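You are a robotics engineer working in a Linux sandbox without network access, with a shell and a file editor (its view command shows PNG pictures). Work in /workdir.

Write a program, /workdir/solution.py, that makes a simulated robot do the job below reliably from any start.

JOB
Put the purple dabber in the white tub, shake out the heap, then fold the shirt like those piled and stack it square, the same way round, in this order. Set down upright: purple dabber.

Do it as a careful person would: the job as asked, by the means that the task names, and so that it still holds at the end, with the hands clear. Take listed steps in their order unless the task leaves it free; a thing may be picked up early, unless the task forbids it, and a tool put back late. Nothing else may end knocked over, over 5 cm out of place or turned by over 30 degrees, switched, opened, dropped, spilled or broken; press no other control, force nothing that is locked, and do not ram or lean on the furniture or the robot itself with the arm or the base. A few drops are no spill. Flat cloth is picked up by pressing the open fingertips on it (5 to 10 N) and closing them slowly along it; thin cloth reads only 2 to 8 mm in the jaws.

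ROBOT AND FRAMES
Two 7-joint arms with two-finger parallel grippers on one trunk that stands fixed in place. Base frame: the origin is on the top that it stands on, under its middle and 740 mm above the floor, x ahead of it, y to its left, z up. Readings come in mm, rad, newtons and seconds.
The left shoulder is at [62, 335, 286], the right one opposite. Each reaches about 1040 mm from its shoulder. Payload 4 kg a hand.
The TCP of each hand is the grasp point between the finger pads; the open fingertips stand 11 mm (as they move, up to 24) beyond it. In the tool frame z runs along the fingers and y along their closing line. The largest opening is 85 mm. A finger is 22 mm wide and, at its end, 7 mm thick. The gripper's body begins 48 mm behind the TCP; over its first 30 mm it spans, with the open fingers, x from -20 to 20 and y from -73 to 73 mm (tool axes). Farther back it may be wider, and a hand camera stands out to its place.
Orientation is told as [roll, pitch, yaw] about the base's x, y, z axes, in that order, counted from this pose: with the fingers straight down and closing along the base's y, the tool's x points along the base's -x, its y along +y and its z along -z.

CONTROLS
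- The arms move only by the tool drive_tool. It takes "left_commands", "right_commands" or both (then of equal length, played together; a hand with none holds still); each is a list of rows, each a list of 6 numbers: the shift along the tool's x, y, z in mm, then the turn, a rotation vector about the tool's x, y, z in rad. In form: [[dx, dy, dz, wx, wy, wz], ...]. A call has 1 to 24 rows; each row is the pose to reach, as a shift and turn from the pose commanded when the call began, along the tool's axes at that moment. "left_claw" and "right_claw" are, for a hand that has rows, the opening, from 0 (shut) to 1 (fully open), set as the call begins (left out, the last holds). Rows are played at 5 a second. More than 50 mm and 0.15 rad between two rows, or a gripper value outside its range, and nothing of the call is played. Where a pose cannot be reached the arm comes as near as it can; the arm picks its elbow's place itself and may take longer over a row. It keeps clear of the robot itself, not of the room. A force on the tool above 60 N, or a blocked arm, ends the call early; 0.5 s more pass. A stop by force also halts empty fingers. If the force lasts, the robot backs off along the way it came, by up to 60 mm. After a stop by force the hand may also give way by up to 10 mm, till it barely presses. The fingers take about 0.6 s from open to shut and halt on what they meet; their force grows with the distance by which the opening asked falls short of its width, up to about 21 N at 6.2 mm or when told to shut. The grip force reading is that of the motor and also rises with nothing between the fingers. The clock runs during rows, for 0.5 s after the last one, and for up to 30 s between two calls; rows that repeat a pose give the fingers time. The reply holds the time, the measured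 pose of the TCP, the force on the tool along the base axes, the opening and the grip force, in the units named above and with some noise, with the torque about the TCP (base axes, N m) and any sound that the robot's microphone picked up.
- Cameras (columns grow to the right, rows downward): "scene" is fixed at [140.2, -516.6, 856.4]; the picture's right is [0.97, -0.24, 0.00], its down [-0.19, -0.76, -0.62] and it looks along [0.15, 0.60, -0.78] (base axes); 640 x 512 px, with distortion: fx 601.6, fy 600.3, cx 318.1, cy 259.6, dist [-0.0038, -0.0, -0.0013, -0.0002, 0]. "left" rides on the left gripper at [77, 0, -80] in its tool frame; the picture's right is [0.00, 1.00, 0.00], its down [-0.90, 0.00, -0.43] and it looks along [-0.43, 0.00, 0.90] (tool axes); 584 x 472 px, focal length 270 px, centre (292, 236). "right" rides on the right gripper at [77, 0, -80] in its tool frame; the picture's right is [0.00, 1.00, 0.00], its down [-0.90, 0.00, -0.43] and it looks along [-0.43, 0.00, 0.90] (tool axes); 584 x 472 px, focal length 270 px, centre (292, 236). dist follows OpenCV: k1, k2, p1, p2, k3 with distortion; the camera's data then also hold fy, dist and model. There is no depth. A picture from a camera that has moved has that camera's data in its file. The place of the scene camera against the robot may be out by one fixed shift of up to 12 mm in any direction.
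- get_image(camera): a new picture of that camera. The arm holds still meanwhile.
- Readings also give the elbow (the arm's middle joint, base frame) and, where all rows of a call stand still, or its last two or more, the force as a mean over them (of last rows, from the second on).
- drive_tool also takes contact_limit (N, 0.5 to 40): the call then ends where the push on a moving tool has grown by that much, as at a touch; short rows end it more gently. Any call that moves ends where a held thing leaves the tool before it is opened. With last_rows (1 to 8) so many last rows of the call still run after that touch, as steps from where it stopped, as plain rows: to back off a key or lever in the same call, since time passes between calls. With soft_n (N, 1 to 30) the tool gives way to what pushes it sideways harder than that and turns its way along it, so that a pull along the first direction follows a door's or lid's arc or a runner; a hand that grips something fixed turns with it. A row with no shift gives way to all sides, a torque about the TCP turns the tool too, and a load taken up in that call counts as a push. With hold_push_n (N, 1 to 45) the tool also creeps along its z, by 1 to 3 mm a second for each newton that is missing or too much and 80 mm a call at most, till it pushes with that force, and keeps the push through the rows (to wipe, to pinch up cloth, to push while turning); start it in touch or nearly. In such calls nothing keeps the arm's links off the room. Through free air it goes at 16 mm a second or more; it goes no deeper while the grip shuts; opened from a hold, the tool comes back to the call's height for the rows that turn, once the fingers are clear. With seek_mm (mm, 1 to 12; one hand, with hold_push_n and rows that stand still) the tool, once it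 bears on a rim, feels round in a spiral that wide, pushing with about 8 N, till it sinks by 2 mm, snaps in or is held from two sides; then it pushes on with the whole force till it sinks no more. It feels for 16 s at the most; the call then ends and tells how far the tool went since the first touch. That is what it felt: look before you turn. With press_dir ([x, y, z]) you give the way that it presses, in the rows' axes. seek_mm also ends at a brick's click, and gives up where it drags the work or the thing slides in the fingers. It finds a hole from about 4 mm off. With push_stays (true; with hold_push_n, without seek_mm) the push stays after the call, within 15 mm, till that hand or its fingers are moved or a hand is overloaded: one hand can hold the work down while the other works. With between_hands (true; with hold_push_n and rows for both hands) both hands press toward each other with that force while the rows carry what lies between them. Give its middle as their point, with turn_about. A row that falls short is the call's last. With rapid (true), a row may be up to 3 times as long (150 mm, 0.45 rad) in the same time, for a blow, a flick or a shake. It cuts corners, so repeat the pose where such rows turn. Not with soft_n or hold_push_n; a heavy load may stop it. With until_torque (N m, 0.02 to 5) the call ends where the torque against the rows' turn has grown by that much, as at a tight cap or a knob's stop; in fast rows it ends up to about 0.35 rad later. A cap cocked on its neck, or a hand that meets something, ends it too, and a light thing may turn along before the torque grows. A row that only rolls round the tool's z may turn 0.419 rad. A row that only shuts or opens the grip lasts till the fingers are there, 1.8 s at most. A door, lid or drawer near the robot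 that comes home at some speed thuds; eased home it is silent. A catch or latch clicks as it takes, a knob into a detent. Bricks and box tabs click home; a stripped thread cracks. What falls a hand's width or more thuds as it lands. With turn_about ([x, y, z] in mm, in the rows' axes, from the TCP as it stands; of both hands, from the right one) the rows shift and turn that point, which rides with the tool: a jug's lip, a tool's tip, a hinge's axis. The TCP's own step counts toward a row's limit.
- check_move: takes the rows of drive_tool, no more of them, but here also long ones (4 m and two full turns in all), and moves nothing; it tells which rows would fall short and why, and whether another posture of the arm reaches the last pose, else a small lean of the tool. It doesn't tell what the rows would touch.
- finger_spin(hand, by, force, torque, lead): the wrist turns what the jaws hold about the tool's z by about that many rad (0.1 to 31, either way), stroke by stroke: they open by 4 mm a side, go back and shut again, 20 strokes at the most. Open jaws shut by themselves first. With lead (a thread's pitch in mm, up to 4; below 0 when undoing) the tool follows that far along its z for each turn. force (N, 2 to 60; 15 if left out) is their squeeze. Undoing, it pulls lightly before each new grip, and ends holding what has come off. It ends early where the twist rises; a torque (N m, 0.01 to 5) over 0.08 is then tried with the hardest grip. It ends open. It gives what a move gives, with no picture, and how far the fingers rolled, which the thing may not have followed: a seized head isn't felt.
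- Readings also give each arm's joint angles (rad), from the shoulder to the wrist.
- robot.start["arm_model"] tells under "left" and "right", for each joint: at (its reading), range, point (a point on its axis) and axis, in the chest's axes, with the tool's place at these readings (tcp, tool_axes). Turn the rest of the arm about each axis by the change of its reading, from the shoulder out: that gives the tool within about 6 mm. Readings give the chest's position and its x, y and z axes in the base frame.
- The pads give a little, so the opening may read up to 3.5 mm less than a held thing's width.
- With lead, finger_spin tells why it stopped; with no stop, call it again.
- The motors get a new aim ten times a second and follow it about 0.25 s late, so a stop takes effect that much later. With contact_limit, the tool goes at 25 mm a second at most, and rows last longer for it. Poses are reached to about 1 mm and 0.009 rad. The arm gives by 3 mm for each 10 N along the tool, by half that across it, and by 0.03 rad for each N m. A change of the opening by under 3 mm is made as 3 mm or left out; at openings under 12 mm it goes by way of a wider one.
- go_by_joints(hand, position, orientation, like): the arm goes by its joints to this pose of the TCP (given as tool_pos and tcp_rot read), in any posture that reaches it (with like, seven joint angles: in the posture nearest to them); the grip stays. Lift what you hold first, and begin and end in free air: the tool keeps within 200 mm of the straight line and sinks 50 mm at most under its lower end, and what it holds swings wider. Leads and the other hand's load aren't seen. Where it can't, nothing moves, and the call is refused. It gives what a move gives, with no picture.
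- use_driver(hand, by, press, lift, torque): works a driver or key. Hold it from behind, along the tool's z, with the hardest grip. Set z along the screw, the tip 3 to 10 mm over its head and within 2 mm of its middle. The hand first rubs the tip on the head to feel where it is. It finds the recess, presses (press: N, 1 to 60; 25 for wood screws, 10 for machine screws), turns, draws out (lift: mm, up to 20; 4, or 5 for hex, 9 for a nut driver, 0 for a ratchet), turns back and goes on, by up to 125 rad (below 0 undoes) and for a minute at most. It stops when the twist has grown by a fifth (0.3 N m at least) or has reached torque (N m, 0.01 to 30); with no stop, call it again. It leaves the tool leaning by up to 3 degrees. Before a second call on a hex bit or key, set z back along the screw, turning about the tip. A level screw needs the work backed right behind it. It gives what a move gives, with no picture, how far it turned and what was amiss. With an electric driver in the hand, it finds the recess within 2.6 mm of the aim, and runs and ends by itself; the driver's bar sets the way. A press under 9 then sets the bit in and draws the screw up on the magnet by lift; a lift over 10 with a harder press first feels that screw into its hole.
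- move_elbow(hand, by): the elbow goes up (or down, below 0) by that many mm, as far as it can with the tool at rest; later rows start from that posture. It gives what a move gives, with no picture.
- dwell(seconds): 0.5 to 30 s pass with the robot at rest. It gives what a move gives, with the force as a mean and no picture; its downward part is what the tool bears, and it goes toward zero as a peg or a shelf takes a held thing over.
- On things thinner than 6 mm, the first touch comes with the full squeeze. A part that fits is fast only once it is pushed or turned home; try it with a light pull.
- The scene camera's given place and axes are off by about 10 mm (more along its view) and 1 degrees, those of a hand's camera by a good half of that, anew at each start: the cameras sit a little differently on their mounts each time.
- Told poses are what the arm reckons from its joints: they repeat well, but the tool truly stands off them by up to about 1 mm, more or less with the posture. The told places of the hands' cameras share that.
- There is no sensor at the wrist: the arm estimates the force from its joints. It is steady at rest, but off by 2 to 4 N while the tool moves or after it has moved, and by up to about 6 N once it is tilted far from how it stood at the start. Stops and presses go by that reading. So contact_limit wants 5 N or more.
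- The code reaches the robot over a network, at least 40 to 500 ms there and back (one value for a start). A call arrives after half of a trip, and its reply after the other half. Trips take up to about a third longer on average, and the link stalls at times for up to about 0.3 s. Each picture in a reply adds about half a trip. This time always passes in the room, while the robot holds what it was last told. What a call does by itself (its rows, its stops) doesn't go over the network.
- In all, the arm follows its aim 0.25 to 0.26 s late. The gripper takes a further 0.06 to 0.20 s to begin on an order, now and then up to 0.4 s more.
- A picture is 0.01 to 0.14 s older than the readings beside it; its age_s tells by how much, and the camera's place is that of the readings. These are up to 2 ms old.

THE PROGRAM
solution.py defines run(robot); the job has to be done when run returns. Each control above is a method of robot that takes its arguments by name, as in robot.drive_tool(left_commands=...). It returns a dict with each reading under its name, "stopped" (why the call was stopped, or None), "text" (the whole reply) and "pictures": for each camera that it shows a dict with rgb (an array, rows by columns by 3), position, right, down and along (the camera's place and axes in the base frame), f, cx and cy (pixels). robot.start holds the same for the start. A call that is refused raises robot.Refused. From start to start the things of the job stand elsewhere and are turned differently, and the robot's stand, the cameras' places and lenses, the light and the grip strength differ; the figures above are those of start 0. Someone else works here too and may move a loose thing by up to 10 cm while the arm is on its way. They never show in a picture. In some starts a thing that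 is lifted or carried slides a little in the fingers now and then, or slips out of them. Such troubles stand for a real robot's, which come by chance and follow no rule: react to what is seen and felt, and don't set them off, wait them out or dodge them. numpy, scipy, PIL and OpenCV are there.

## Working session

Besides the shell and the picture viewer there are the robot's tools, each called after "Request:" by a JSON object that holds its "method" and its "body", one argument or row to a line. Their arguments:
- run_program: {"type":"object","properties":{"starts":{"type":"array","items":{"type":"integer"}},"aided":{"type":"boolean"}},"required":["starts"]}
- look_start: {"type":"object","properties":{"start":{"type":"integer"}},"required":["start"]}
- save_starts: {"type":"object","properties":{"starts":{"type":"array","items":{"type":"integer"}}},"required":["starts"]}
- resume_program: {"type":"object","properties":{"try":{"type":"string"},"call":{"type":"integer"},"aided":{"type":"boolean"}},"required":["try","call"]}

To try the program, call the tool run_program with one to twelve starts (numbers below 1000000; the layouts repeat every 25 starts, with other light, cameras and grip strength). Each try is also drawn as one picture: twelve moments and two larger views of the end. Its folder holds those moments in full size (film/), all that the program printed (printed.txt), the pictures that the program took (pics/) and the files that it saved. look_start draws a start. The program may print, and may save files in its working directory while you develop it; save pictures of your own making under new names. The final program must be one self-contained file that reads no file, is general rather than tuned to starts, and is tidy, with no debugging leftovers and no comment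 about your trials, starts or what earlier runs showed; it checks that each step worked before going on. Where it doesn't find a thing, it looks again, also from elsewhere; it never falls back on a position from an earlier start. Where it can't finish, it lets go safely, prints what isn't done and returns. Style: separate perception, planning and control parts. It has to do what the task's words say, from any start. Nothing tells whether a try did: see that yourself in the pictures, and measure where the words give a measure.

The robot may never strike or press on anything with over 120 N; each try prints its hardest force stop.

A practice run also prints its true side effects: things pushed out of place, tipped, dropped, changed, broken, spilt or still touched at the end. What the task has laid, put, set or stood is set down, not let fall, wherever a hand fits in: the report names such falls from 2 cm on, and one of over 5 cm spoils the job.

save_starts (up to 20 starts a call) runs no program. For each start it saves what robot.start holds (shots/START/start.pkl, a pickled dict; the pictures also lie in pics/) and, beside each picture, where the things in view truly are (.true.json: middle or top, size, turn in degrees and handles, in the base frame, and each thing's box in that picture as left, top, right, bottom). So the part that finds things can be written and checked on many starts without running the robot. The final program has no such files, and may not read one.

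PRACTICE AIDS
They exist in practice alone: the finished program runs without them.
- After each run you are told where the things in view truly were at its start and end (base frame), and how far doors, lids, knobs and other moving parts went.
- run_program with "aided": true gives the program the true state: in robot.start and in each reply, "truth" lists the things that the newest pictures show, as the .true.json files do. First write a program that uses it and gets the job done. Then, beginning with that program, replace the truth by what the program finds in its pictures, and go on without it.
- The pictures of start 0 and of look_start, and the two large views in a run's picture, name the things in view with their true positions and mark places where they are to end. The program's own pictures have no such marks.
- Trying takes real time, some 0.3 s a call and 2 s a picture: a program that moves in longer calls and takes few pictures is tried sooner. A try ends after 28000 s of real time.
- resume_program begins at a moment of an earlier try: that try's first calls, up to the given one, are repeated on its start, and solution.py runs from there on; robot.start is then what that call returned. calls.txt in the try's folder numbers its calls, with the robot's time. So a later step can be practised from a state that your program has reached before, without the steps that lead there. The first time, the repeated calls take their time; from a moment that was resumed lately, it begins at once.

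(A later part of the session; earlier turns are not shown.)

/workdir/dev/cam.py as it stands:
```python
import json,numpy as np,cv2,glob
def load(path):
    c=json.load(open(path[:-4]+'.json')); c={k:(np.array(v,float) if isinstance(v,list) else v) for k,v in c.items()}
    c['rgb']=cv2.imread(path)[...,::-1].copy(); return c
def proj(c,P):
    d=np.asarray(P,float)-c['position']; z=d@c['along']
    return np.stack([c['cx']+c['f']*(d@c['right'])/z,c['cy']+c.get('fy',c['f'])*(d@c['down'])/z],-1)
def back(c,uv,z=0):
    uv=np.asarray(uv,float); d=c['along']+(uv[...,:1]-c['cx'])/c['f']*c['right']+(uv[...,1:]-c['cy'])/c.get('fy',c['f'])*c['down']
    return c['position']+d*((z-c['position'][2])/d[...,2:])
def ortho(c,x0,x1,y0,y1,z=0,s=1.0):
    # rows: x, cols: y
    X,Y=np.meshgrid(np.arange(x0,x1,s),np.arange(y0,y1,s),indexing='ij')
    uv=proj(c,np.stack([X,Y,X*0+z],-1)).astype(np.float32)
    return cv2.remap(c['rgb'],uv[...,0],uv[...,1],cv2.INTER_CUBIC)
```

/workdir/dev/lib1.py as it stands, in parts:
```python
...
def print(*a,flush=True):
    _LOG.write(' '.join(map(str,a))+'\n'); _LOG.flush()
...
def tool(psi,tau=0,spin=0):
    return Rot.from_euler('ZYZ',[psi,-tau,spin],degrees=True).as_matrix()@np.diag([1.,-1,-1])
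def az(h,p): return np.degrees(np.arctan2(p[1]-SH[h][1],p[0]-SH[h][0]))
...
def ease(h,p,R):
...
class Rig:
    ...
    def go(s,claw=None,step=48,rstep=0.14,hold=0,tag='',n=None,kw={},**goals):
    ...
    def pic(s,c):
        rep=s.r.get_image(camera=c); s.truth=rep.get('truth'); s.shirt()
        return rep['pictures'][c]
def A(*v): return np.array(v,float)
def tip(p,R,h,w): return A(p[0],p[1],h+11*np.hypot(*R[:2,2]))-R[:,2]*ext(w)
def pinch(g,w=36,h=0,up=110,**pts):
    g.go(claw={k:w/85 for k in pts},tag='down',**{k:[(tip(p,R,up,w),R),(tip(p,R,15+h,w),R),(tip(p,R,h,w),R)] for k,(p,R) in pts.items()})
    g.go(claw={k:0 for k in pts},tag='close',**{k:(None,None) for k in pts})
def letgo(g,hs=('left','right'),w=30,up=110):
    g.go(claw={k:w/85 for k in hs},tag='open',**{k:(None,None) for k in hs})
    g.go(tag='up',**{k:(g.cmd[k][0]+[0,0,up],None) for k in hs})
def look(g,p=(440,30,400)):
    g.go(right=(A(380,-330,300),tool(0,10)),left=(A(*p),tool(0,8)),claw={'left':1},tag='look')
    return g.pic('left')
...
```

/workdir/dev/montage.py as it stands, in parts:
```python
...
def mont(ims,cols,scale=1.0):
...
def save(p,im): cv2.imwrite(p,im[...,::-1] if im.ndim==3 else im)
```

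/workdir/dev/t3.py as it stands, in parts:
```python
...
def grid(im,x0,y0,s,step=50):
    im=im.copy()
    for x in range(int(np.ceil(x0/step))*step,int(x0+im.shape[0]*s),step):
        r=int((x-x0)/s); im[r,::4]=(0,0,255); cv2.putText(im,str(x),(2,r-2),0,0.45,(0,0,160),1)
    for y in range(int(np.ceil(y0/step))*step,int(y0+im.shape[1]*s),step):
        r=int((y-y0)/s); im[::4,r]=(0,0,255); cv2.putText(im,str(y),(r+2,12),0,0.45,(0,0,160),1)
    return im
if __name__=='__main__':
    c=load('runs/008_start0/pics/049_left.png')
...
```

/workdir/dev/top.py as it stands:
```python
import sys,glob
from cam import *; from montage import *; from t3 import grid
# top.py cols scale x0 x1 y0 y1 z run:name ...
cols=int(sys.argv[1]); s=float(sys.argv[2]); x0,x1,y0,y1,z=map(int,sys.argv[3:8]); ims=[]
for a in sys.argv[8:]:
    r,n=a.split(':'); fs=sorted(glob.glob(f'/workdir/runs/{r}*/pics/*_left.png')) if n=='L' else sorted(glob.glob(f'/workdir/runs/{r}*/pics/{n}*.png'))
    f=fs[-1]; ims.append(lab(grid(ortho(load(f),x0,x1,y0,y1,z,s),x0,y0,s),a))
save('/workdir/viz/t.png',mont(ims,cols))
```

View /workdir/viz/s.png

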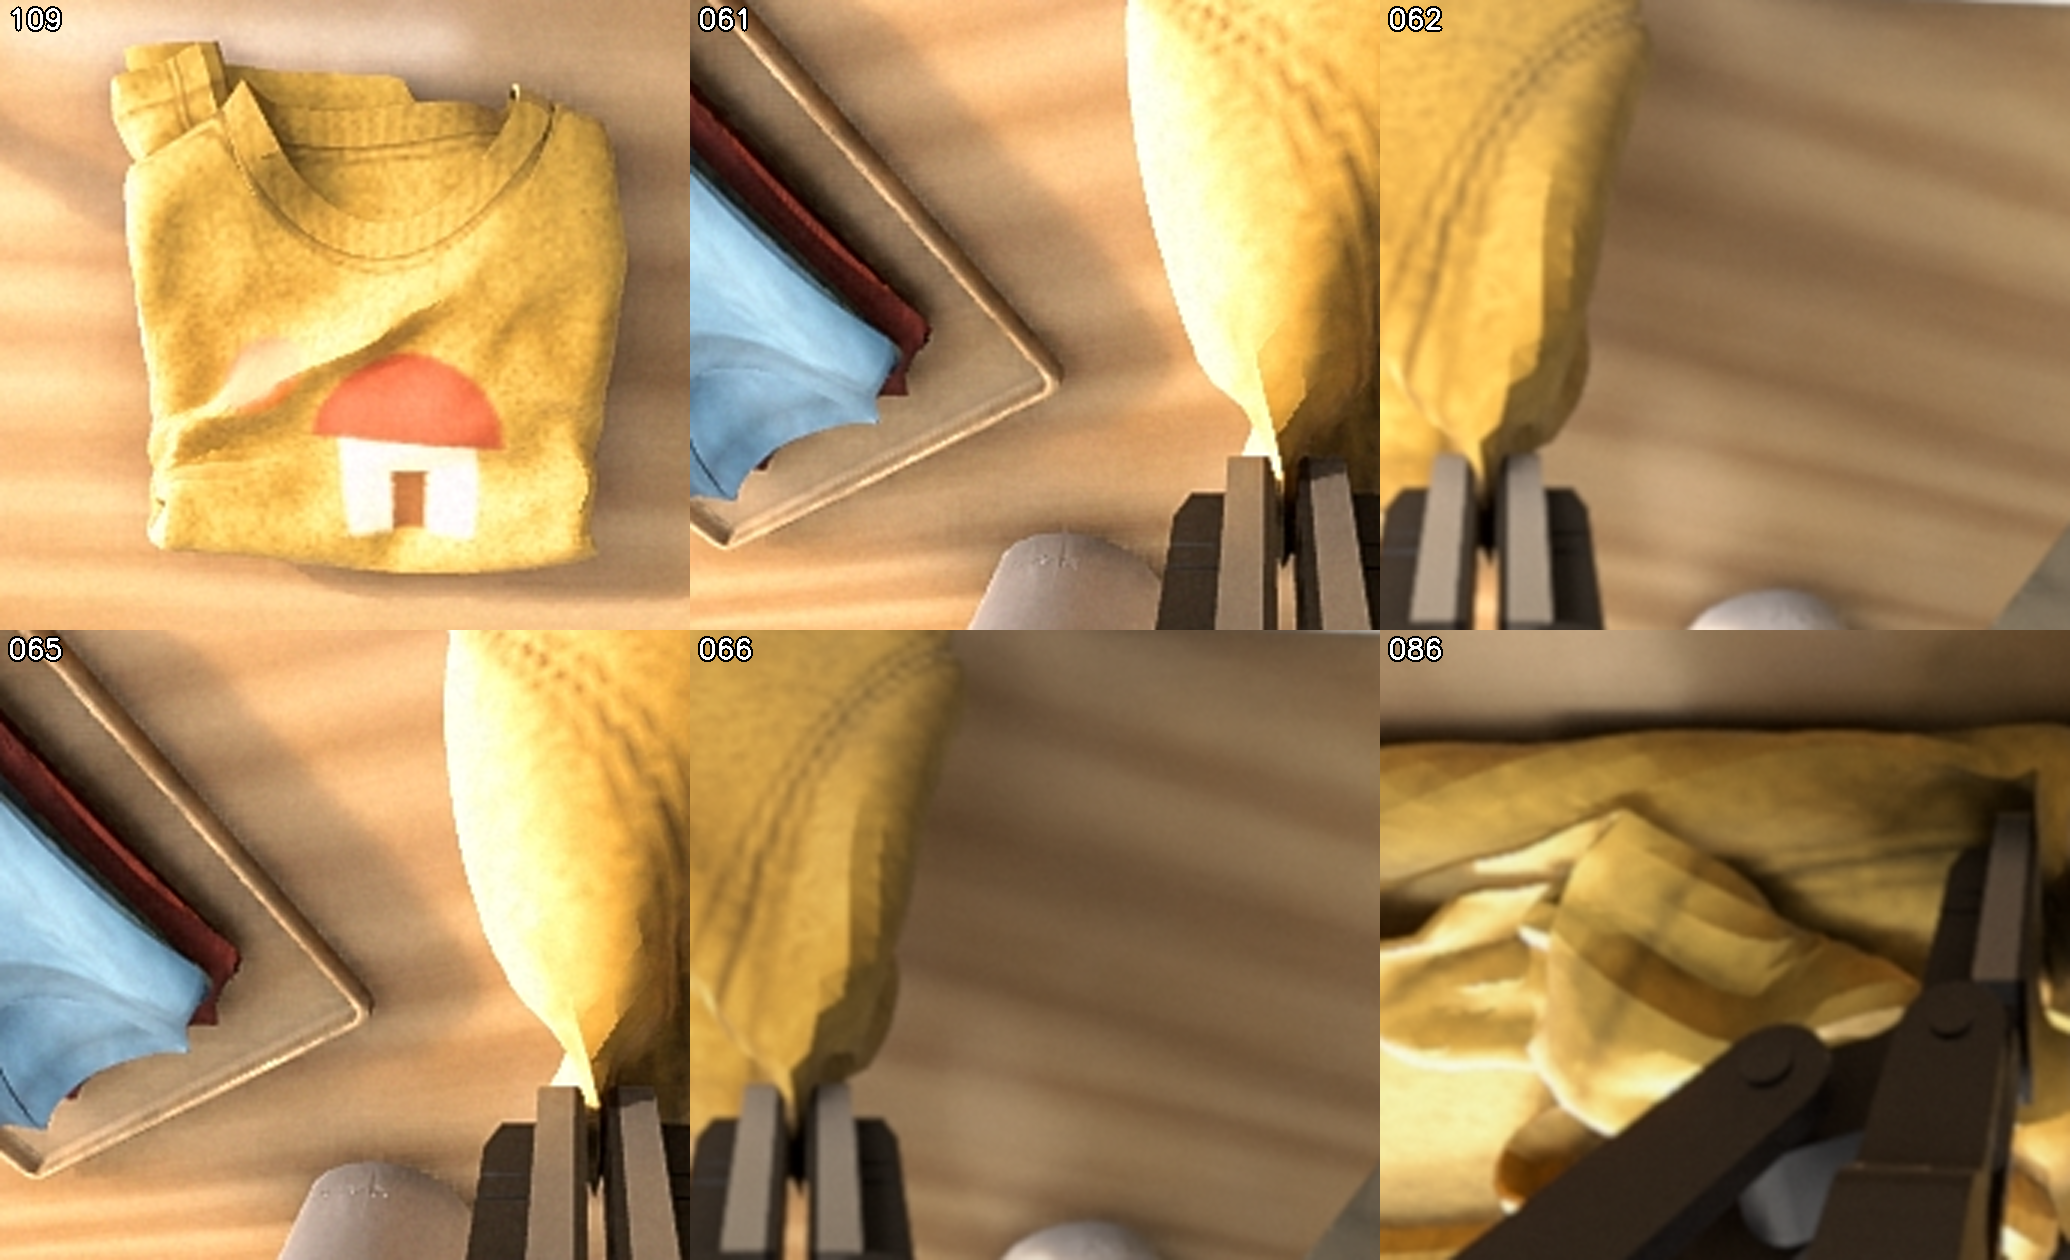

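```bash
cd /workdir && cat > dev/e13.py <<'EOF'
def run(robot):
    g=Rig(robot)
    Rl,Rr=tool(-10,0),tool(10,0); yl,yr=150,-112
    Rl=ease('left',tip(A(228,yl,0),Rl,0,40),Rl); Rr=ease('right',tip(A(228,yr,0),Rr,0,40),Rr)
    pinch(g,w=30,h=0,left=(A(228,yl,0),Rl),right=(A(228,yr,0),Rr))
    def both(pts,**k): return g.go(left=[(tip(A(x,yl-d,0),Rl,z,0),Rl) for x,z,d in pts],right=[(tip(A(x,yr+d,0),Rr,z,0),Rr) for x,z,d in pts],**k)
    if both([(235,60,-8),(255,125,-8)],tag='lift')['stopped']: return
    g.pic('scene')
    both([(250,95,-8),(240,50,15),(232,15,45),(228,8,50)],tag='lay',step=25)
    letgo(g,w=40); look(g,(380,20,330)); g.pic('scene')
EOF
cat dev/lib1.py dev/e13.py > solution.py
```

```text
(no output)
```

Request:
{"method": "resume_program", "body": {
  "try": "008_start0",
  "call": 39,
  "aided": true
}}

```text
start 0: the program ran to its end; ended at 92 s after 10 calls; force stops 0; side effects: none; picture: runs/016_start0/film.png
truly, at the start (base frame, mm): purple dabber middle [426.0, 232.0, 25.0], turned 113.0 degrees; dabber tub top [441.0, -231.0, 4.0], turned 102.0 degrees; yellow painting shirt middle [246.0, -223.0, 32.0], its own corners (two of the hem, then the upper outer ends) [[242.0, -174.0, 1.0], [267.0, -235.0, 1.0], [298.0, -294.0, 1.0], [184.0, -185.0, 1.0]], the middle of its top edge [270.0, -257.0, 34.0], 19% lying open; white tub middle [441.0, -231.0, 20.0], turned 102.0 degrees; orange dabber middle [405.0, -207.0, 29.0], turned 102.0 degrees
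truly, at the end (base frame, mm): purple dabber middle [426.0, 232.0, 25.0], turned 113.0 degrees; dabber tub top [441.0, -231.0, 4.0], turned 102.0 degrees; yellow painting shirt middle [335.0, 13.0, 8.0], its own corners (two of the hem, then the upper outer ends) [[544.0, 173.0, 3.0], [545.0, -138.0, 5.0], [273.0, -140.0, 2.0], [228.0, 191.0, 8.0]], the middle of its top edge [170.0, 8.0, 2.0], 77% lying open; orange dabber middle [405.0, -207.0, 29.0], turned 102.0 degrees; white tub middle [441.0, -231.0, 20.0], turned 102.0 degrees
```

```bash
cd /workdir; cut -c1-300 runs/016_start0/log.txt; tail -3 runs/016_start0/calls.txt; python3 dev/top.py 1 0.6 80 600 -260 290 0 016:L
```

```text
[down] t=75.3 (6s) L(228.2 147.8 26.2) w30.8 F(-1.0 0.7 11.0) R(226.3 -111.7 25.5) w30.0 F(-3.3 0.0 8.8) 
[close] t=81.0 (41s) L(229.0 147.2 26.5) w3.2 F(-0.6 -2.3 11.4) R(226.5 -111.0 26.3) w3.6 F(-2.3 -0.3 9.7) 
[lift] t=82.5 (50s) L(255.8 155.5 149.5) w2.8 F(-1.3 -1.4 -0.8) R(254.5 -119.4 150.9) w3.6 F(-2.8 2.2 2.0) 
   truth {'centre': [348, 13, 51], 'corners': [[544, 173, 3], [232, 185, 57], [213, -128, 126], [546, -137, 5]], 'top_z': 138, 'own_corners': [[544, 173, 3], [546, -137, 5], [270, -135, 36], [248, 189, 37]], 'lies_open': 0.73, 'neck': [200, 12, 108]}
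[lay] t=85.8 (69s) L(228.7 98.1 33.2) w2.8 F(1.3 2.4 3.4) R(226.2 -62.9 33.3) w3.6 F(-2.7 0.4 1.9) 
[open] t=87.0 (77s) L(228.7 98.1 33.3) w40.5 F(1.1 2.4 2.9) R(226.5 -62.3 33.5) w40.5 F(-0.1 2.4 0.5) 
[up] t=88.3 (83s) L(229.5 98.1 143.1) w40.7 F(-1.0 0.6 -0.1) R(225.9 -62.5 144.2) w40.5 F(-1.2 1.0 1.3) 
[look] t=91.3 (89s) L(379.7 20.1 329.7) w85.3 F(-1.6 2.0 2.4) R(378.5 -330.0 299.9) w40.5 F(-2.0 2.3 0.2) 
   truth {'centre': [335, 13, 8], 'corners': [[544, 173, 3], [209, 175, 12], [188, -88, 19], [545, -138, 5]], 'top_z': 40, 'own_corners': [[544, 173, 3], [545, -138, 5], [273, -140, 2], [228, 191, 8]], 'lies_open': 0.77, 'neck': [170, 8, 2]}
   truth {'centre': [335, 13, 8], 'corners': [[544, 173, 3], [209, 175, 12], [188, -88, 19], [545, -138, 5]], 'top_z': 40, 'own_corners': [[544, 173, 3], [545, -138, 5], [273, -140, 2], [228, 191, 8]], 'lies_open': 0.77, 'neck': [170, 8, 2]}
47 91.3 s drive_tool
48 91.5 s get_image
49 91.8 s get_image
```

View /workdir/viz/t.png

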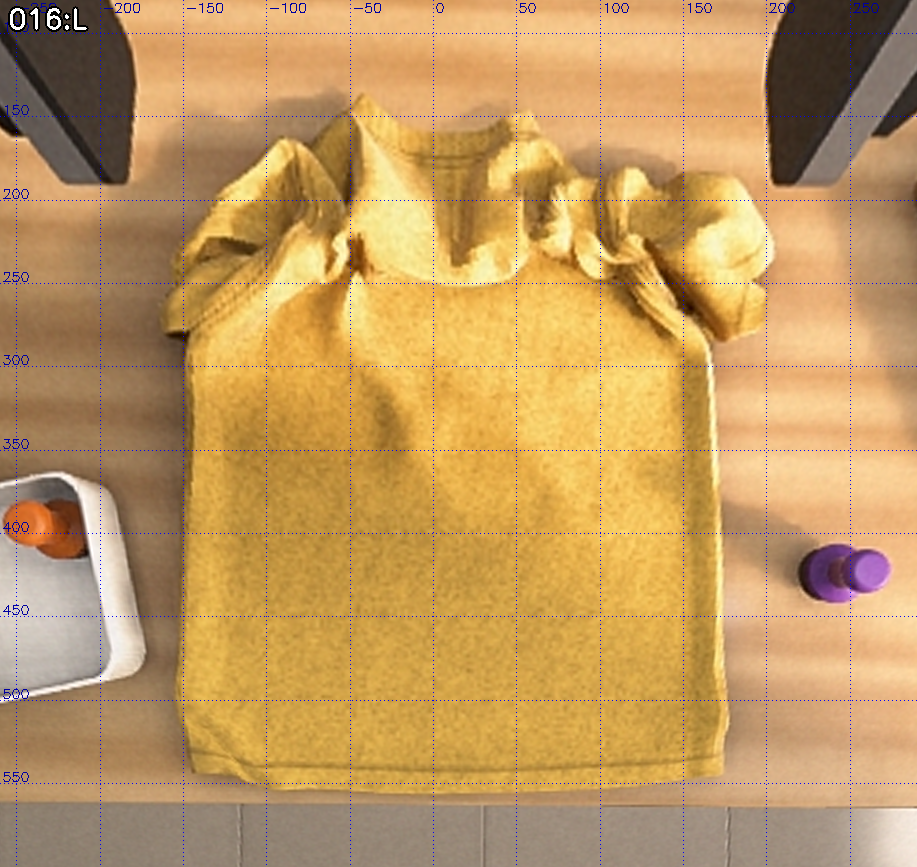

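```bash
cd /workdir && cat > dev/e14.py <<'EOF'
def run(robot):
    g=Rig(robot)
    Rl,Rr=tool(-10,0),tool(25,0)
    pl,pr=A(240,178,0),A(255,-135,0)
    Rl=ease('left',tip(pl,Rl,0,40),Rl); Rr=ease('right',tip(pr,Rr,0,40),Rr)
    pinch(g,w=44,h=0,left=(pl,Rl),right=(pr,Rr))
    def both(pts,**k): return g.go(left=[(tip(A(x,13+d,0),Rl,z,0),Rl) for x,z,d in pts],right=[(tip(A(x,13-d,0),Rr,z,0),Rr) for x,z,d in pts],**k)
    for d in (175,195,205,215):
        both([(245,15,d)],tag=f'pull {d}',step=15,hold=2); g.pic('scene')
        if g.last['right_force'][1]-g.last['left_force'][1]>12: break
    both([(245,4,d-8)],tag='slack')
    letgo(g,w=50); look(g,(380,20,330)); g.pic('scene')
EOF
cat dev/lib1.py dev/e14.py > solution.py
```

```text
(no output)
```

Request:
{"method": "resume_program", "body": {
  "try": "016_start0",
  "call": 47,
  "aided": true
}}

```text
start 0: the program ran to its end; ended at 110 s after 16 calls; force stops 0; side effects: none; picture: runs/017_start0/film.png
truly, at the start (base frame, mm): purple dabber middle [426.0, 232.0, 25.0], turned 113.0 degrees; dabber tub top [441.0, -231.0, 4.0], turned 102.0 degrees; yellow painting shirt middle [246.0, -223.0, 32.0], its own corners (two of the hem, then the upper outer ends) [[242.0, -174.0, 1.0], [267.0, -235.0, 1.0], [298.0, -294.0, 1.0], [184.0, -185.0, 1.0]], the middle of its top edge [270.0, -257.0, 34.0], 19% lying open; white tub middle [441.0, -231.0, 20.0], turned 102.0 degrees; orange dabber middle [405.0, -207.0, 29.0], turned 102.0 degrees
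truly, at the end (base frame, mm): purple dabber middle [426.0, 232.0, 25.0], turned 113.0 degrees; dabber tub top [441.0, -231.0, 4.0], turned 102.0 degrees; yellow painting shirt middle [322.0, -1.0, 6.0], its own corners (two of the hem, then the upper outer ends) [[529.0, 148.0, 13.0], [520.0, -153.0, 4.0], [257.0, -204.0, 2.0], [226.0, 229.0, 9.0]], the middle of its top edge [155.0, -6.0, 2.0], 85% lying open; orange dabber middle [405.0, -207.0, 29.0], turned 102.0 degrees; white tub middle [441.0, -231.0, 20.0], turned 102.0 degrees
```

```bash
cd /workdir; cut -c1-300 runs/017_start0/log.txt; tail -3 runs/017_start0/calls.txt; python3 dev/top.py 1 0.6 80 600 -260 290 0 017:L
```

```text
[down] t=93.8 (7s) L(240.5 174.7 25.4) w46.1 F(-3.2 -1.6 12.0) R(253.5 -133.8 23.9) w45.6 F(-4.6 -0.3 8.8) 
[close] t=96.3 (39s) L(242.2 173.6 27.5) w4.1 F(-0.8 -3.1 15.3) R(254.3 -132.1 26.8) w5.6 F(-5.2 3.3 14.6) 
[pull 175] t=98.7 (72s) L(246.3 184.9 40.6) w4.1 F(0.2 -0.8 -0.2) R(244.3 -162.3 40.0) w5.2 F(-3.1 1.3 1.3) 
   truth {'centre': [333, 13, 9], 'corners': [[539, -141, 5], [547, 170, 2], [217, 195, 20], [218, -171, 8]], 'top_z': 40, 'own_corners': [[547, 170, 2], [539, -141, 5], [256, -159, 15], [230, 190, 20]], 'lies_open': 0.83, 'neck': [166, 20, 2]}
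[pull 195] t=100.5 (89s) L(246.4 204.9 40.7) w4.1 F(-2.2 -0.3 0.5) R(244.1 -181.7 40.0) w5.2 F(-2.3 1.7 -0.2) 
   truth {'centre': [330, 5, 9], 'corners': [[546, 155, 12], [217, 215, 20], [224, -197, 15], [536, -148, 4]], 'top_z': 39, 'own_corners': [[546, 155, 12], [536, -148, 4], [255, -179, 14], [230, 210, 21]], 'lies_open': 0.86, 'neck': [157, 2, 2]}
[pull 205] t=102.0 (105s) L(246.5 214.8 40.4) w4.1 F(-1.4 -2.7 1.0) R(244.8 -192.1 39.6) w5.6 F(-1.5 4.8 3.1) 
   truth {'centre': [327, 2, 9], 'corners': [[540, 148, 13], [218, 224, 19], [223, -205, 14], [530, -152, 4]], 'top_z': 39, 'own_corners': [[540, 148, 13], [530, -152, 4], [255, -190, 14], [230, 220, 21]], 'lies_open': 0.85, 'neck': [161, -1, 5]}
[pull 215] t=103.6 (119s) L(247.5 223.6 41.0) w4.3 F(-0.2 -5.2 1.4) R(245.1 -201.2 40.2) w5.6 F(-3.0 5.0 1.0) 
   truth {'centre': [323, 2, 11], 'corners': [[531, 146, 14], [226, 238, 24], [222, -210, 13], [520, -153, 4]], 'top_z': 40, 'own_corners': [[531, 146, 14], [520, -153, 4], [255, -199, 14], [230, 229, 22]], 'lies_open': 0.81, 'neck': [177, -2, 6]}
[slack] t=104.8 (130s) L(247.0 216.7 29.7) w4.1 F(0.3 -1.9 0.3) R(245.1 -194.8 29.1) w5.6 F(-1.0 3.1 3.8) 
[open] t=106.0 (138s) L(246.9 217.2 29.6) w50.0 F(0.1 -0.7 0.5) R(244.7 -195.1 29.3) w50.4 F(-1.8 0.2 2.0) 
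[up] t=107.3 (144s) L(247.2 217.1 139.4) w50.0 F(0.2 -1.3 -0.6) R(244.7 -195.0 138.9) w50.4 F(-2.3 1.5 -0.3) 
[look] t=109.5 (147s) L(380.5 19.6 329.6) w85.3 F(-1.4 1.7 -0.9) R(380.6 -330.7 300.6) w50.4 F(-2.6 1.8 -0.4) 
   truth {'centre': [322, -1, 6], 'corners': [[529, 148, 13], [217, 224, 9], [218, -203, 1], [520, -153, 4]], 'top_z': 30, 'own_corners': [[529, 148, 13], [520, -153, 4], [257, -204, 2], [226, 229, 9]], 'lies_open': 0.85, 'neck': [155, -6, 2]}
   truth {'centre': [322, -1, 6], 'corners': [[529, 148, 13], [217, 224, 9], [218, -203, 1], [520, -153, 4]], 'top_z': 30, 'own_corners': [[529, 148, 13], [520, -153, 4], [257, -204, 2], [226, 229, 9]], 'lies_open': 0.85, 'neck': [155, -6, 2]}
61 109.5 s drive_tool
62 109.7 s get_image
63 110.0 s get_image
```

View /workdir/viz/t.png

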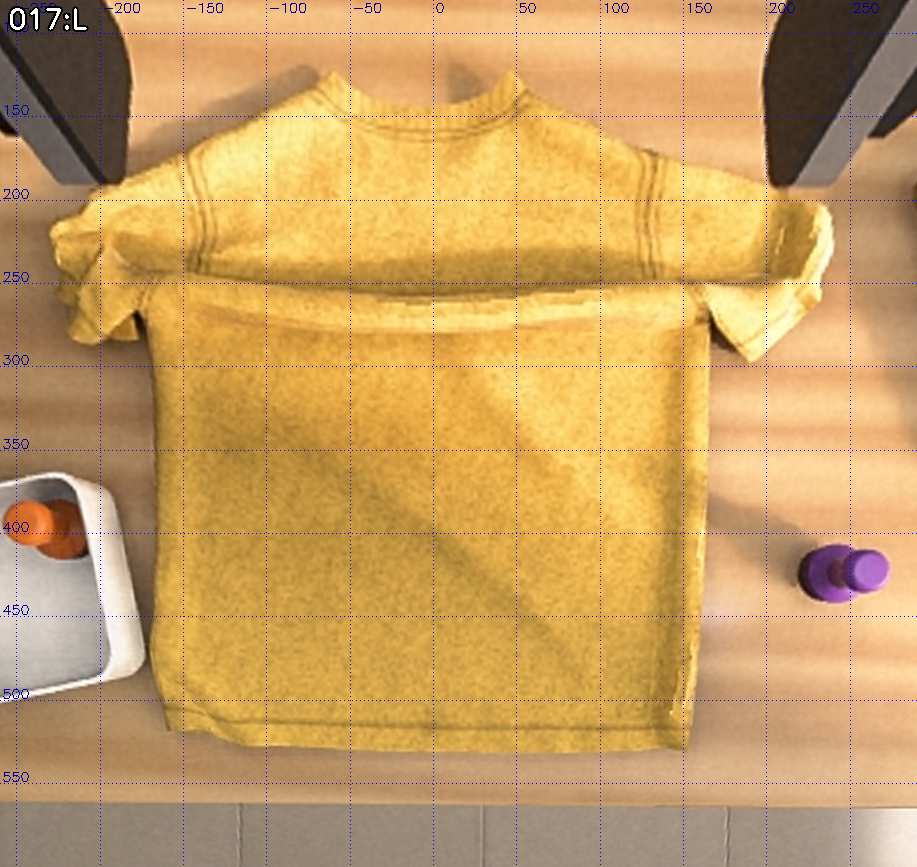

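```bash
cd /workdir && tail -4 runs/015_start0/calls.txt; cat >> dev/lib1.py <<'EOF'
def stereo(g,x,y,z=0,h='left',psi=0):
    R=tool(psi,20); out=[]
    for d in (-35,35):
        c=A(x,y,z+215)+R[:,1]*d
        g.go(**{h:(c-R@A(77,0,-80)-R[:,0]*A(1,1,0)*(-15),R)},claw={h:1},tag='stereo',hold=1); out.append(g.pic(h))
    return out
EOF
cat > dev/e15.py <<'EOF'
def run(robot):
    g=Rig(robot)
    stereo(g,318,15,20)
    g.go(left=(A(300,250,280),tool(0,10)))
    stereo(g,330,433,46)
EOF
cat dev/lib1.py dev/e15.py > solution.py
cat > dev/hm.py <<'EOF'
import sys,glob
from cam import *; from montage import *; from t3 import grid
from scipy import ndimage as ndi
def heights(a,b,x0,x1,y0,y1,zs,s=1.0):
    best=[]
    for z in zs:
        A_,B_=[ortho(c,x0,x1,y0,y1,z,s).astype(np.float32).mean(2) for c in (a,b)]
        A_=A_-cv2.GaussianBlur(A_,(0,0),3); B_=B_-cv2.GaussianBlur(B_,(0,0),3)
        G=lambda v:cv2.GaussianBlur(v,(0,0),4)
        best.append(G(A_*B_)/np.sqrt(G(A_*A_)*G(B_*B_)+1e-3))
    v=ndi.gaussian_filter(np.array(best),(0.7,1,1)); return np.asarray(zs)[v.argmax(0)],v.max(0)
if __name__=='__main__':
    ims=[]
    for arg in sys.argv[1:]:
        r,k,x,y,z0=arg.split(':'); x,y,z0=int(x),int(y),int(z0); k=int(k)
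        fs=sorted(glob.glob(f'/workdir/runs/{r}*/pics/*_left.png')); a,b=load(fs[k]),load(fs[k+1])
        H,q=heights(a,b,x-150,x+150,y-140,y+140,np.arange(z0-8,z0+62,1.0))
        im=cv2.applyColorMap(np.uint8(np.clip((H-z0)/50,0,1)*255),cv2.COLORMAP_TURBO)[...,::-1].copy(); im[q<0.25]=0
        im=cv2.resize(im,None,fx=2,fy=2,interpolation=cv2.INTER_NEAREST)
        for i in range(30,300,30):
            for j in range(20,280,30): cv2.putText(im,f'{H[i,j]-z0:.0f}',(2*j-8,2*i+4),0,0.42,(0,0,0),1)
        ims+=[lab(grid(ortho(a,x-150,x+150,y-140,y+140,z0+20,0.5),x-150,y-140,0.5),arg),im]
    save('/workdir/viz/t.png',mont(ims,2 if len(ims)<=4 else 4))
EOF
```

```text
79 142.6 s drive_tool
80 146.4 s drive_tool
81 146.6 s get_image
82 146.9 s get_image
```

Request:
{"method": "resume_program", "body": {
  "try": "015_start0",
  "call": 80,
  "aided": true
}}

```text
start 0: the program ran to its end; ended at 157 s after 9 calls; force stops 0; side effects: none; picture: runs/018_start0/film.png
truly, at the start (base frame, mm): purple dabber middle [426.0, 232.0, 25.0], turned 113.0 degrees; dabber tub top [441.0, -231.0, 4.0], turned 102.0 degrees; yellow painting shirt middle [246.0, -223.0, 32.0], its own corners (two of the hem, then the upper outer ends) [[242.0, -174.0, 1.0], [267.0, -235.0, 1.0], [298.0, -294.0, 1.0], [184.0, -185.0, 1.0]], the middle of its top edge [270.0, -257.0, 34.0], 19% lying open; white tub middle [441.0, -231.0, 20.0], turned 102.0 degrees; orange dabber middle [405.0, -207.0, 29.0], turned 102.0 degrees
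truly, at the end (base frame, mm): purple dabber middle [426.0, 232.0, 25.0], turned 113.0 degrees; dabber tub top [441.0, -231.0, 4.0], turned 102.0 degrees; yellow painting shirt middle [295.0, 15.0, 15.0], its own corners (two of the hem, then the upper outer ends) [[417.0, 93.0, 8.0], [379.0, -36.0, 1.0], [275.0, -43.0, 9.0], [284.0, -5.0, 17.0]], the middle of its top edge [401.0, 14.0, 10.0], 26% lying open; folded blue painting shirt middle [300.0, 433.0, 35.0], turned 107.0 degrees; folded red painting shirt middle [294.0, 428.0, 14.0], turned 106.0 degrees; shirt tray middle [298.0, 430.0, 7.0], turned 107.0 degrees; orange dabber middle [405.0, -207.0, 29.0], turned 102.0 degrees; white tub middle [441.0, -231.0, 20.0], turned 102.0 degrees
```

```bash
cd /workdir; python3 dev/hm.py 018:0:318:15:0 018:2:300:433:25
```

```text
(no output)
```

View /workdir/viz/t.png

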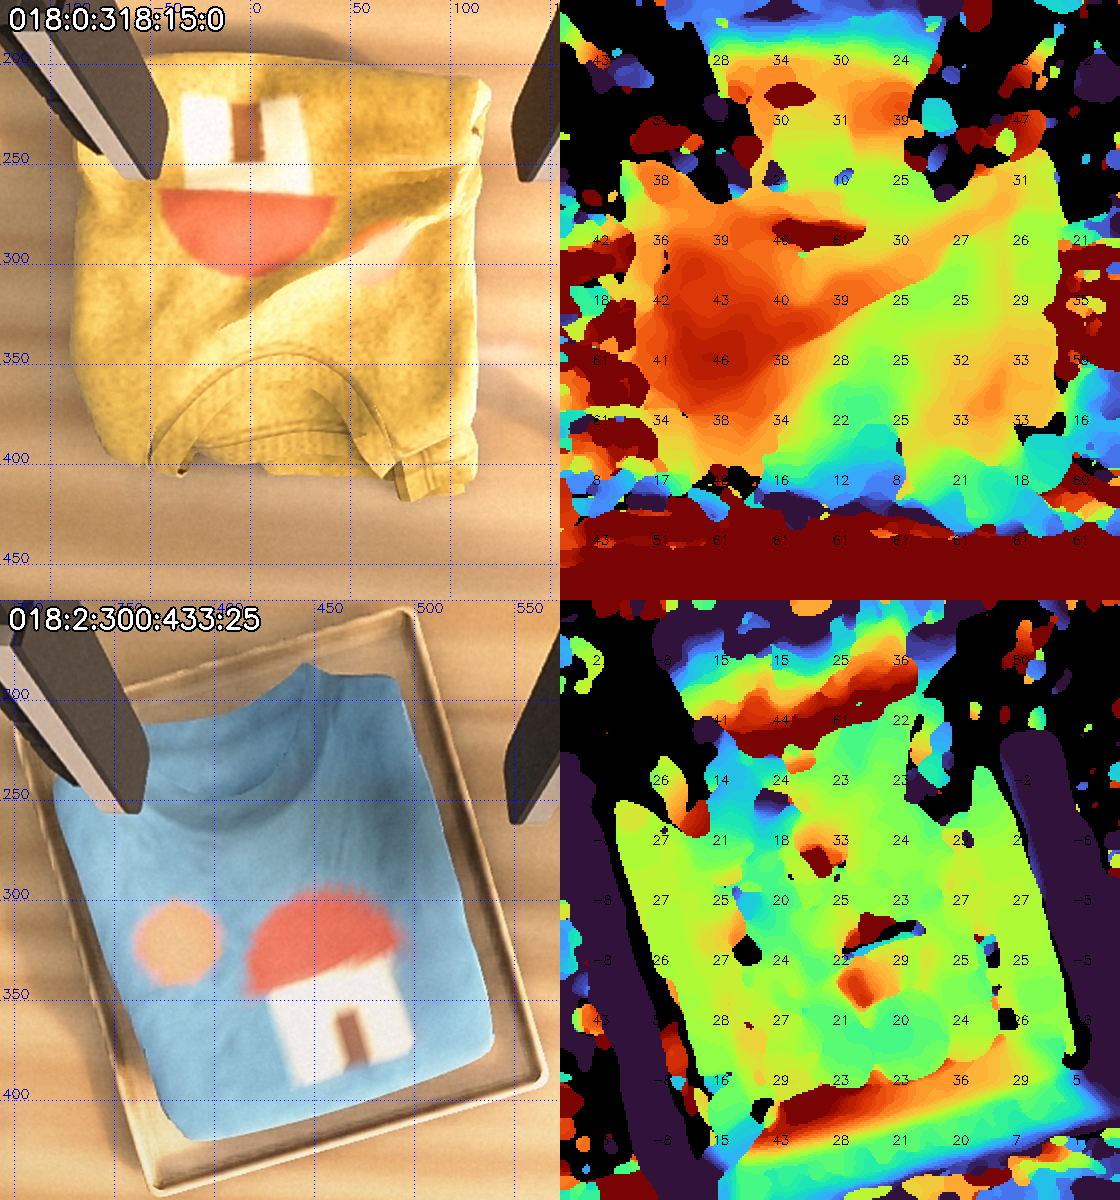

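```bash
cd /workdir && cat > dev/lay.py <<'EOF'
import json,glob,numpy as np
def truth(n):
    T={}
    for m in (n,n+25):
        for f in glob.glob(f'/workdir/shots/{m}/pics/*.true.json'):
            for t in json.load(open(f))['things']: T.setdefault(t['name'],t)
    return T
if __name__=='__main__':
    for n in range(25):
        T=truth(n); s=f'{n:2d} '
        for k in ('purple dabber','white tub','orange dabber','yellow painting shirt','folded blue painting shirt','shirt tray'):
            t=T.get(k); s+=f"{k.split()[-1][:4] if k[0]!='f' else 'blue'}:"+(f"({t['centre'][0]:4.0f},{t['centre'][1]:4.0f})"+(f"{t['yaw']:4.0f}" if 'yaw' in t else '') if t else '--------------')+' '
        print(s)
    print(set(k for n in range(25) for k in truth(n)))
EOF
python3 dev/lay.py; sed -n 1,40p dev/montage.py; cat dev/t3.py | head -30
```

```text
 0 dabb:( 426, 232) 113 tub:( 441,-231) 102 dabb:( 405,-207) 102 shir:( 246,-223) blue:-------------- tray:-------------- 
 1 dabb:( 442,  99)  70 tub:( 460,-304) 111 dabb:( 420,-286) 111 shir:( 232,-318) blue:-------------- tray:-------------- 
 2 dabb:( 435, 203)  84 tub:( 386,-290)  96 dabb:( 352,-263)  96 shir:( 204,-195) blue:-------------- tray:-------------- 
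 3 dabb:( 463, 230)  85 tub:( 454,-260) 120 dabb:( 412,-248) 120 shir:( 197,-120) blue:( 385, 395)  89 tray:( 382, 394)  88 
 4 dabb:( 434,-284) 106 tub:( 446,-738)  68 dabb:( 429,-697)  68 shir:( 229,-641) blue:( 348, -67) 117 tray:( 346, -70) 116 
 5 dabb:( 441, 229)  95 tub:( 449,-309) 114 dabb:( 408,-293) 114 shir:( 204,-189) blue:-------------- tray:-------------- 
 6 dabb:( 460, 211)  72 tub:( 423,-320)  58 dabb:( 413,-277)  58 shir:( 252,-206) blue:-------------- tray:-------------- 
 7 dabb:( 359, 256)  73 tub:( 396,-224)  78 dabb:( 373,-187)  78 shir:( 165,-172) blue:-------------- tray:-------------- 
 8 dabb:( 358, 264) 109 tub:( 368,-261) 105 dabb:( 330,-239) 105 shir:( 165,-126) blue:-------------- tray:-------------- 
 9 dabb:( 385, 222)  86 tub:( 399,-280)  56 dabb:( 390,-237)  56 shir:( 198, -91) blue:( 316, 421)  97 tray:-------------- 
10 dabb:( 419, -97)  75 tub:( 396,-623) 120 dabb:( 353,-611) 120 shir:( 248,-492) blue:( 334, 129)  96 tray:( 331, 127)  95 
11 dabb:( 443, 107)  70 tub:( 440,-438)  91 dabb:( 408,-407)  91 shir:( 231,-251) blue:-------------- tray:-------------- 
12 dabb:( 414, 108) 115 tub:( 415,-404)  92 dabb:( 383,-374)  92 shir:( 257,-283) blue:-------------- tray:-------------- 
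13 dabb:( 451, 278)  86 tub:( 445, -89)  74 dabb:( 424, -50)  74 shir:( 220,-171) blue:( 334, 460)  79 tray:( 330, 459)  79 
14 dabb:( 346, 246)  56 tub:( 330,-282)  59 dabb:( 319,-240)  59 shir:( 106,-153) blue:-------------- tray:-------------- 
15 dabb:( 427, 211)  61 tub:( 448,-219)  84 dabb:( 420,-185)  84 shir:( 222,-159) blue:( 305, 406)  94 tray:-------------- 
16 dabb:( 442, 209)  50 tub:( 479,-259)  93 dabb:( 447,-230)  93 shir:( 218,-165) blue:-------------- tray:-------------- 
17 dabb:( 454, 223)  81 tub:( 389,-314)  71 dabb:( 370,-274)  71 shir:( 174,-166) blue:-------------- tray:-------------- 
18 dabb:( 463, 217) 109 tub:( 347,-353) 111 dabb:( 307,-335) 111 shir:( 177,-162) blue:-------------- tray:-------------- 
19 dabb:( 426, 208)  71 tub:( 441,-332)  56 dabb:( 433,-289)  56 shir:( 187,-201) blue:-------------- tray:-------------- 
20 dabb:( 415, 199)  81 tub:( 459,-176) 103 dabb:( 421,-153) 103 shir:( 220,-208) blue:( 307, 424)  81 tray:-------------- 
21 dabb:( 459, 235)  91 tub:( 432,-143)  86 dabb:( 403,-110)  86 shir:( 195,-200) blue:-------------- tray:-------------- 
22 dabb:( 391, 259)  74 tub:( 407,-197)  88 dabb:( 377,-165)  88 shir:( 203,-142) blue:( 325, 460) 105 tray:( 322, 458) 104 
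23 dabb:( 432, 244)  87 tub:( 332,-339)  75 dabb:( 310,-301)  75 shir:( 204,-205) blue:-------------- tray:-------------- 
24 dabb:( 435, 268) 118 tub:( 432,-250)  96 dabb:( 398,-222)  96 shir:( 242, -34) blue:-------------- tray:-------------- 
{'folded red painting shirt', 'dabber tub', 'white tub', 'purple dabber', 'yellow painting shirt', 'folded blue painting shirt', 'orange dabber', 'shirt tray'}
import pickle,sys,numpy as np,cv2
def mont(ims,cols,scale=1.0):
    ims=[cv2.resize(i,None,fx=scale,fy=scale,interpolation=cv2.INTER_AREA if scale<1 else cv2.INTER_CUBIC) for i in ims]
    h=max(i.shape[0] for i in ims); w=max(i.shape[1] for i in ims)
    rows=(len(ims)+cols-1)//cols
    o=np.zeros((rows*h,cols*w,3),np.uint8)
    for k,i in enumerate(ims):
        if i.ndim==2: i=np.dstack([i]*3)
        o[(k//cols)*h:(k//cols)*h+i.shape[0],(k%cols)*w:(k%cols)*w+i.shape[1]]=i
    return o
def lab(im,t):
    im=np.ascontiguousarray(im.copy()); cv2.putText(im,str(t),(8,28),0,0.9,(0,0,0),5); cv2.putText(im,str(t),(8,28),0,0.9,(255,255,255),2); return im
def save(p,im): cv2.imwrite(p,im[...,::-1] if im.ndim==3 else im)
from cam import *; from montage import *
def grid(im,x0,y0,s,step=50):
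    im=im.copy()
    for x in range(int(np.ceil(x0/step))*step,int(x0+im.shape[0]*s),step):
        r=int((x-x0)/s); im[r,::4]=(0,0,255); cv2.putText(im,str(x),(2,r-2),0,0.45,(0,0,160),1)
    for y in range(int(np.ceil(y0/step))*step,int(y0+im.shape[1]*s),step):
        r=int((y-y0)/s); im[::4,r]=(0,0,255); cv2.putText(im,str(y),(r+2,12),0,0.45,(0,0,160),1)
    return im
if __name__=='__main__':
    c=load('runs/008_start0/pics/049_left.png')
    a=grid(ortho(c,100,600,-220,280,5,0.6),100,-220,0.6)
    c=load('runs/004_start0/pics/003_left.png')
    b=grid(ortho(c,120,480,250,610,42,0.45),120,250,0.45)
    save('viz/s.png',mont([a,b],2))
```

```bash
cd /workdir && cat > dev/e16.py <<'EOF'
def over(g,h,x,y,z,dist,psi=None,tau=12):
    psi=np.clip(az(h,(x,y)),-70,70) if psi is None else psi
    R=tool(psi,tau)
    for _ in range(3):
        ray=R@A(-0.27,0,0.963); p=A(x,y,z)-ray*dist-R@A(77,0,-80); R=ease(h,p,R)
    g.go(**{h:(p,R)},tag='over',hold=1); return g.pic(h)
def run(robot):
    g=Rig(robot); g.shirt=lambda *a:None; T={}
    home={'left':A(400,300,420),'right':A(400,-300,420)}
    for h in ('left','right'):
        try: g.home(h,home[h],tool(0,0))
        except robot.Refused as e: print('REFUSED',h,e)
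    for h in ('left','right'):
        g.pic(h); T.update({t['name']:t for t in g.truth})
    json.dump(T,open('truth.json','w'))
    c=lambda k:T[k]['centre']
    b=c('folded blue painting shirt'); hp=c('yellow painting shirt'); d=c('purple dabber'); tb=c('white tub')
    over(g,'left',b[0],b[1],46,330); over(g,'left',b[0],b[1]-30,46,300,psi=-40)
    g.go(left=(A(300,480,420),tool(20,0)))
    over(g,'right',hp[0],hp[1],0,330)
    over(g,'right',d[0],d[1],25,230,tau=0)
    over(g,'right',tb[0],tb[1],25,260,tau=0)
EOF
cat dev/lib1.py dev/e16.py > solution.py
```

```text
(no output)
```

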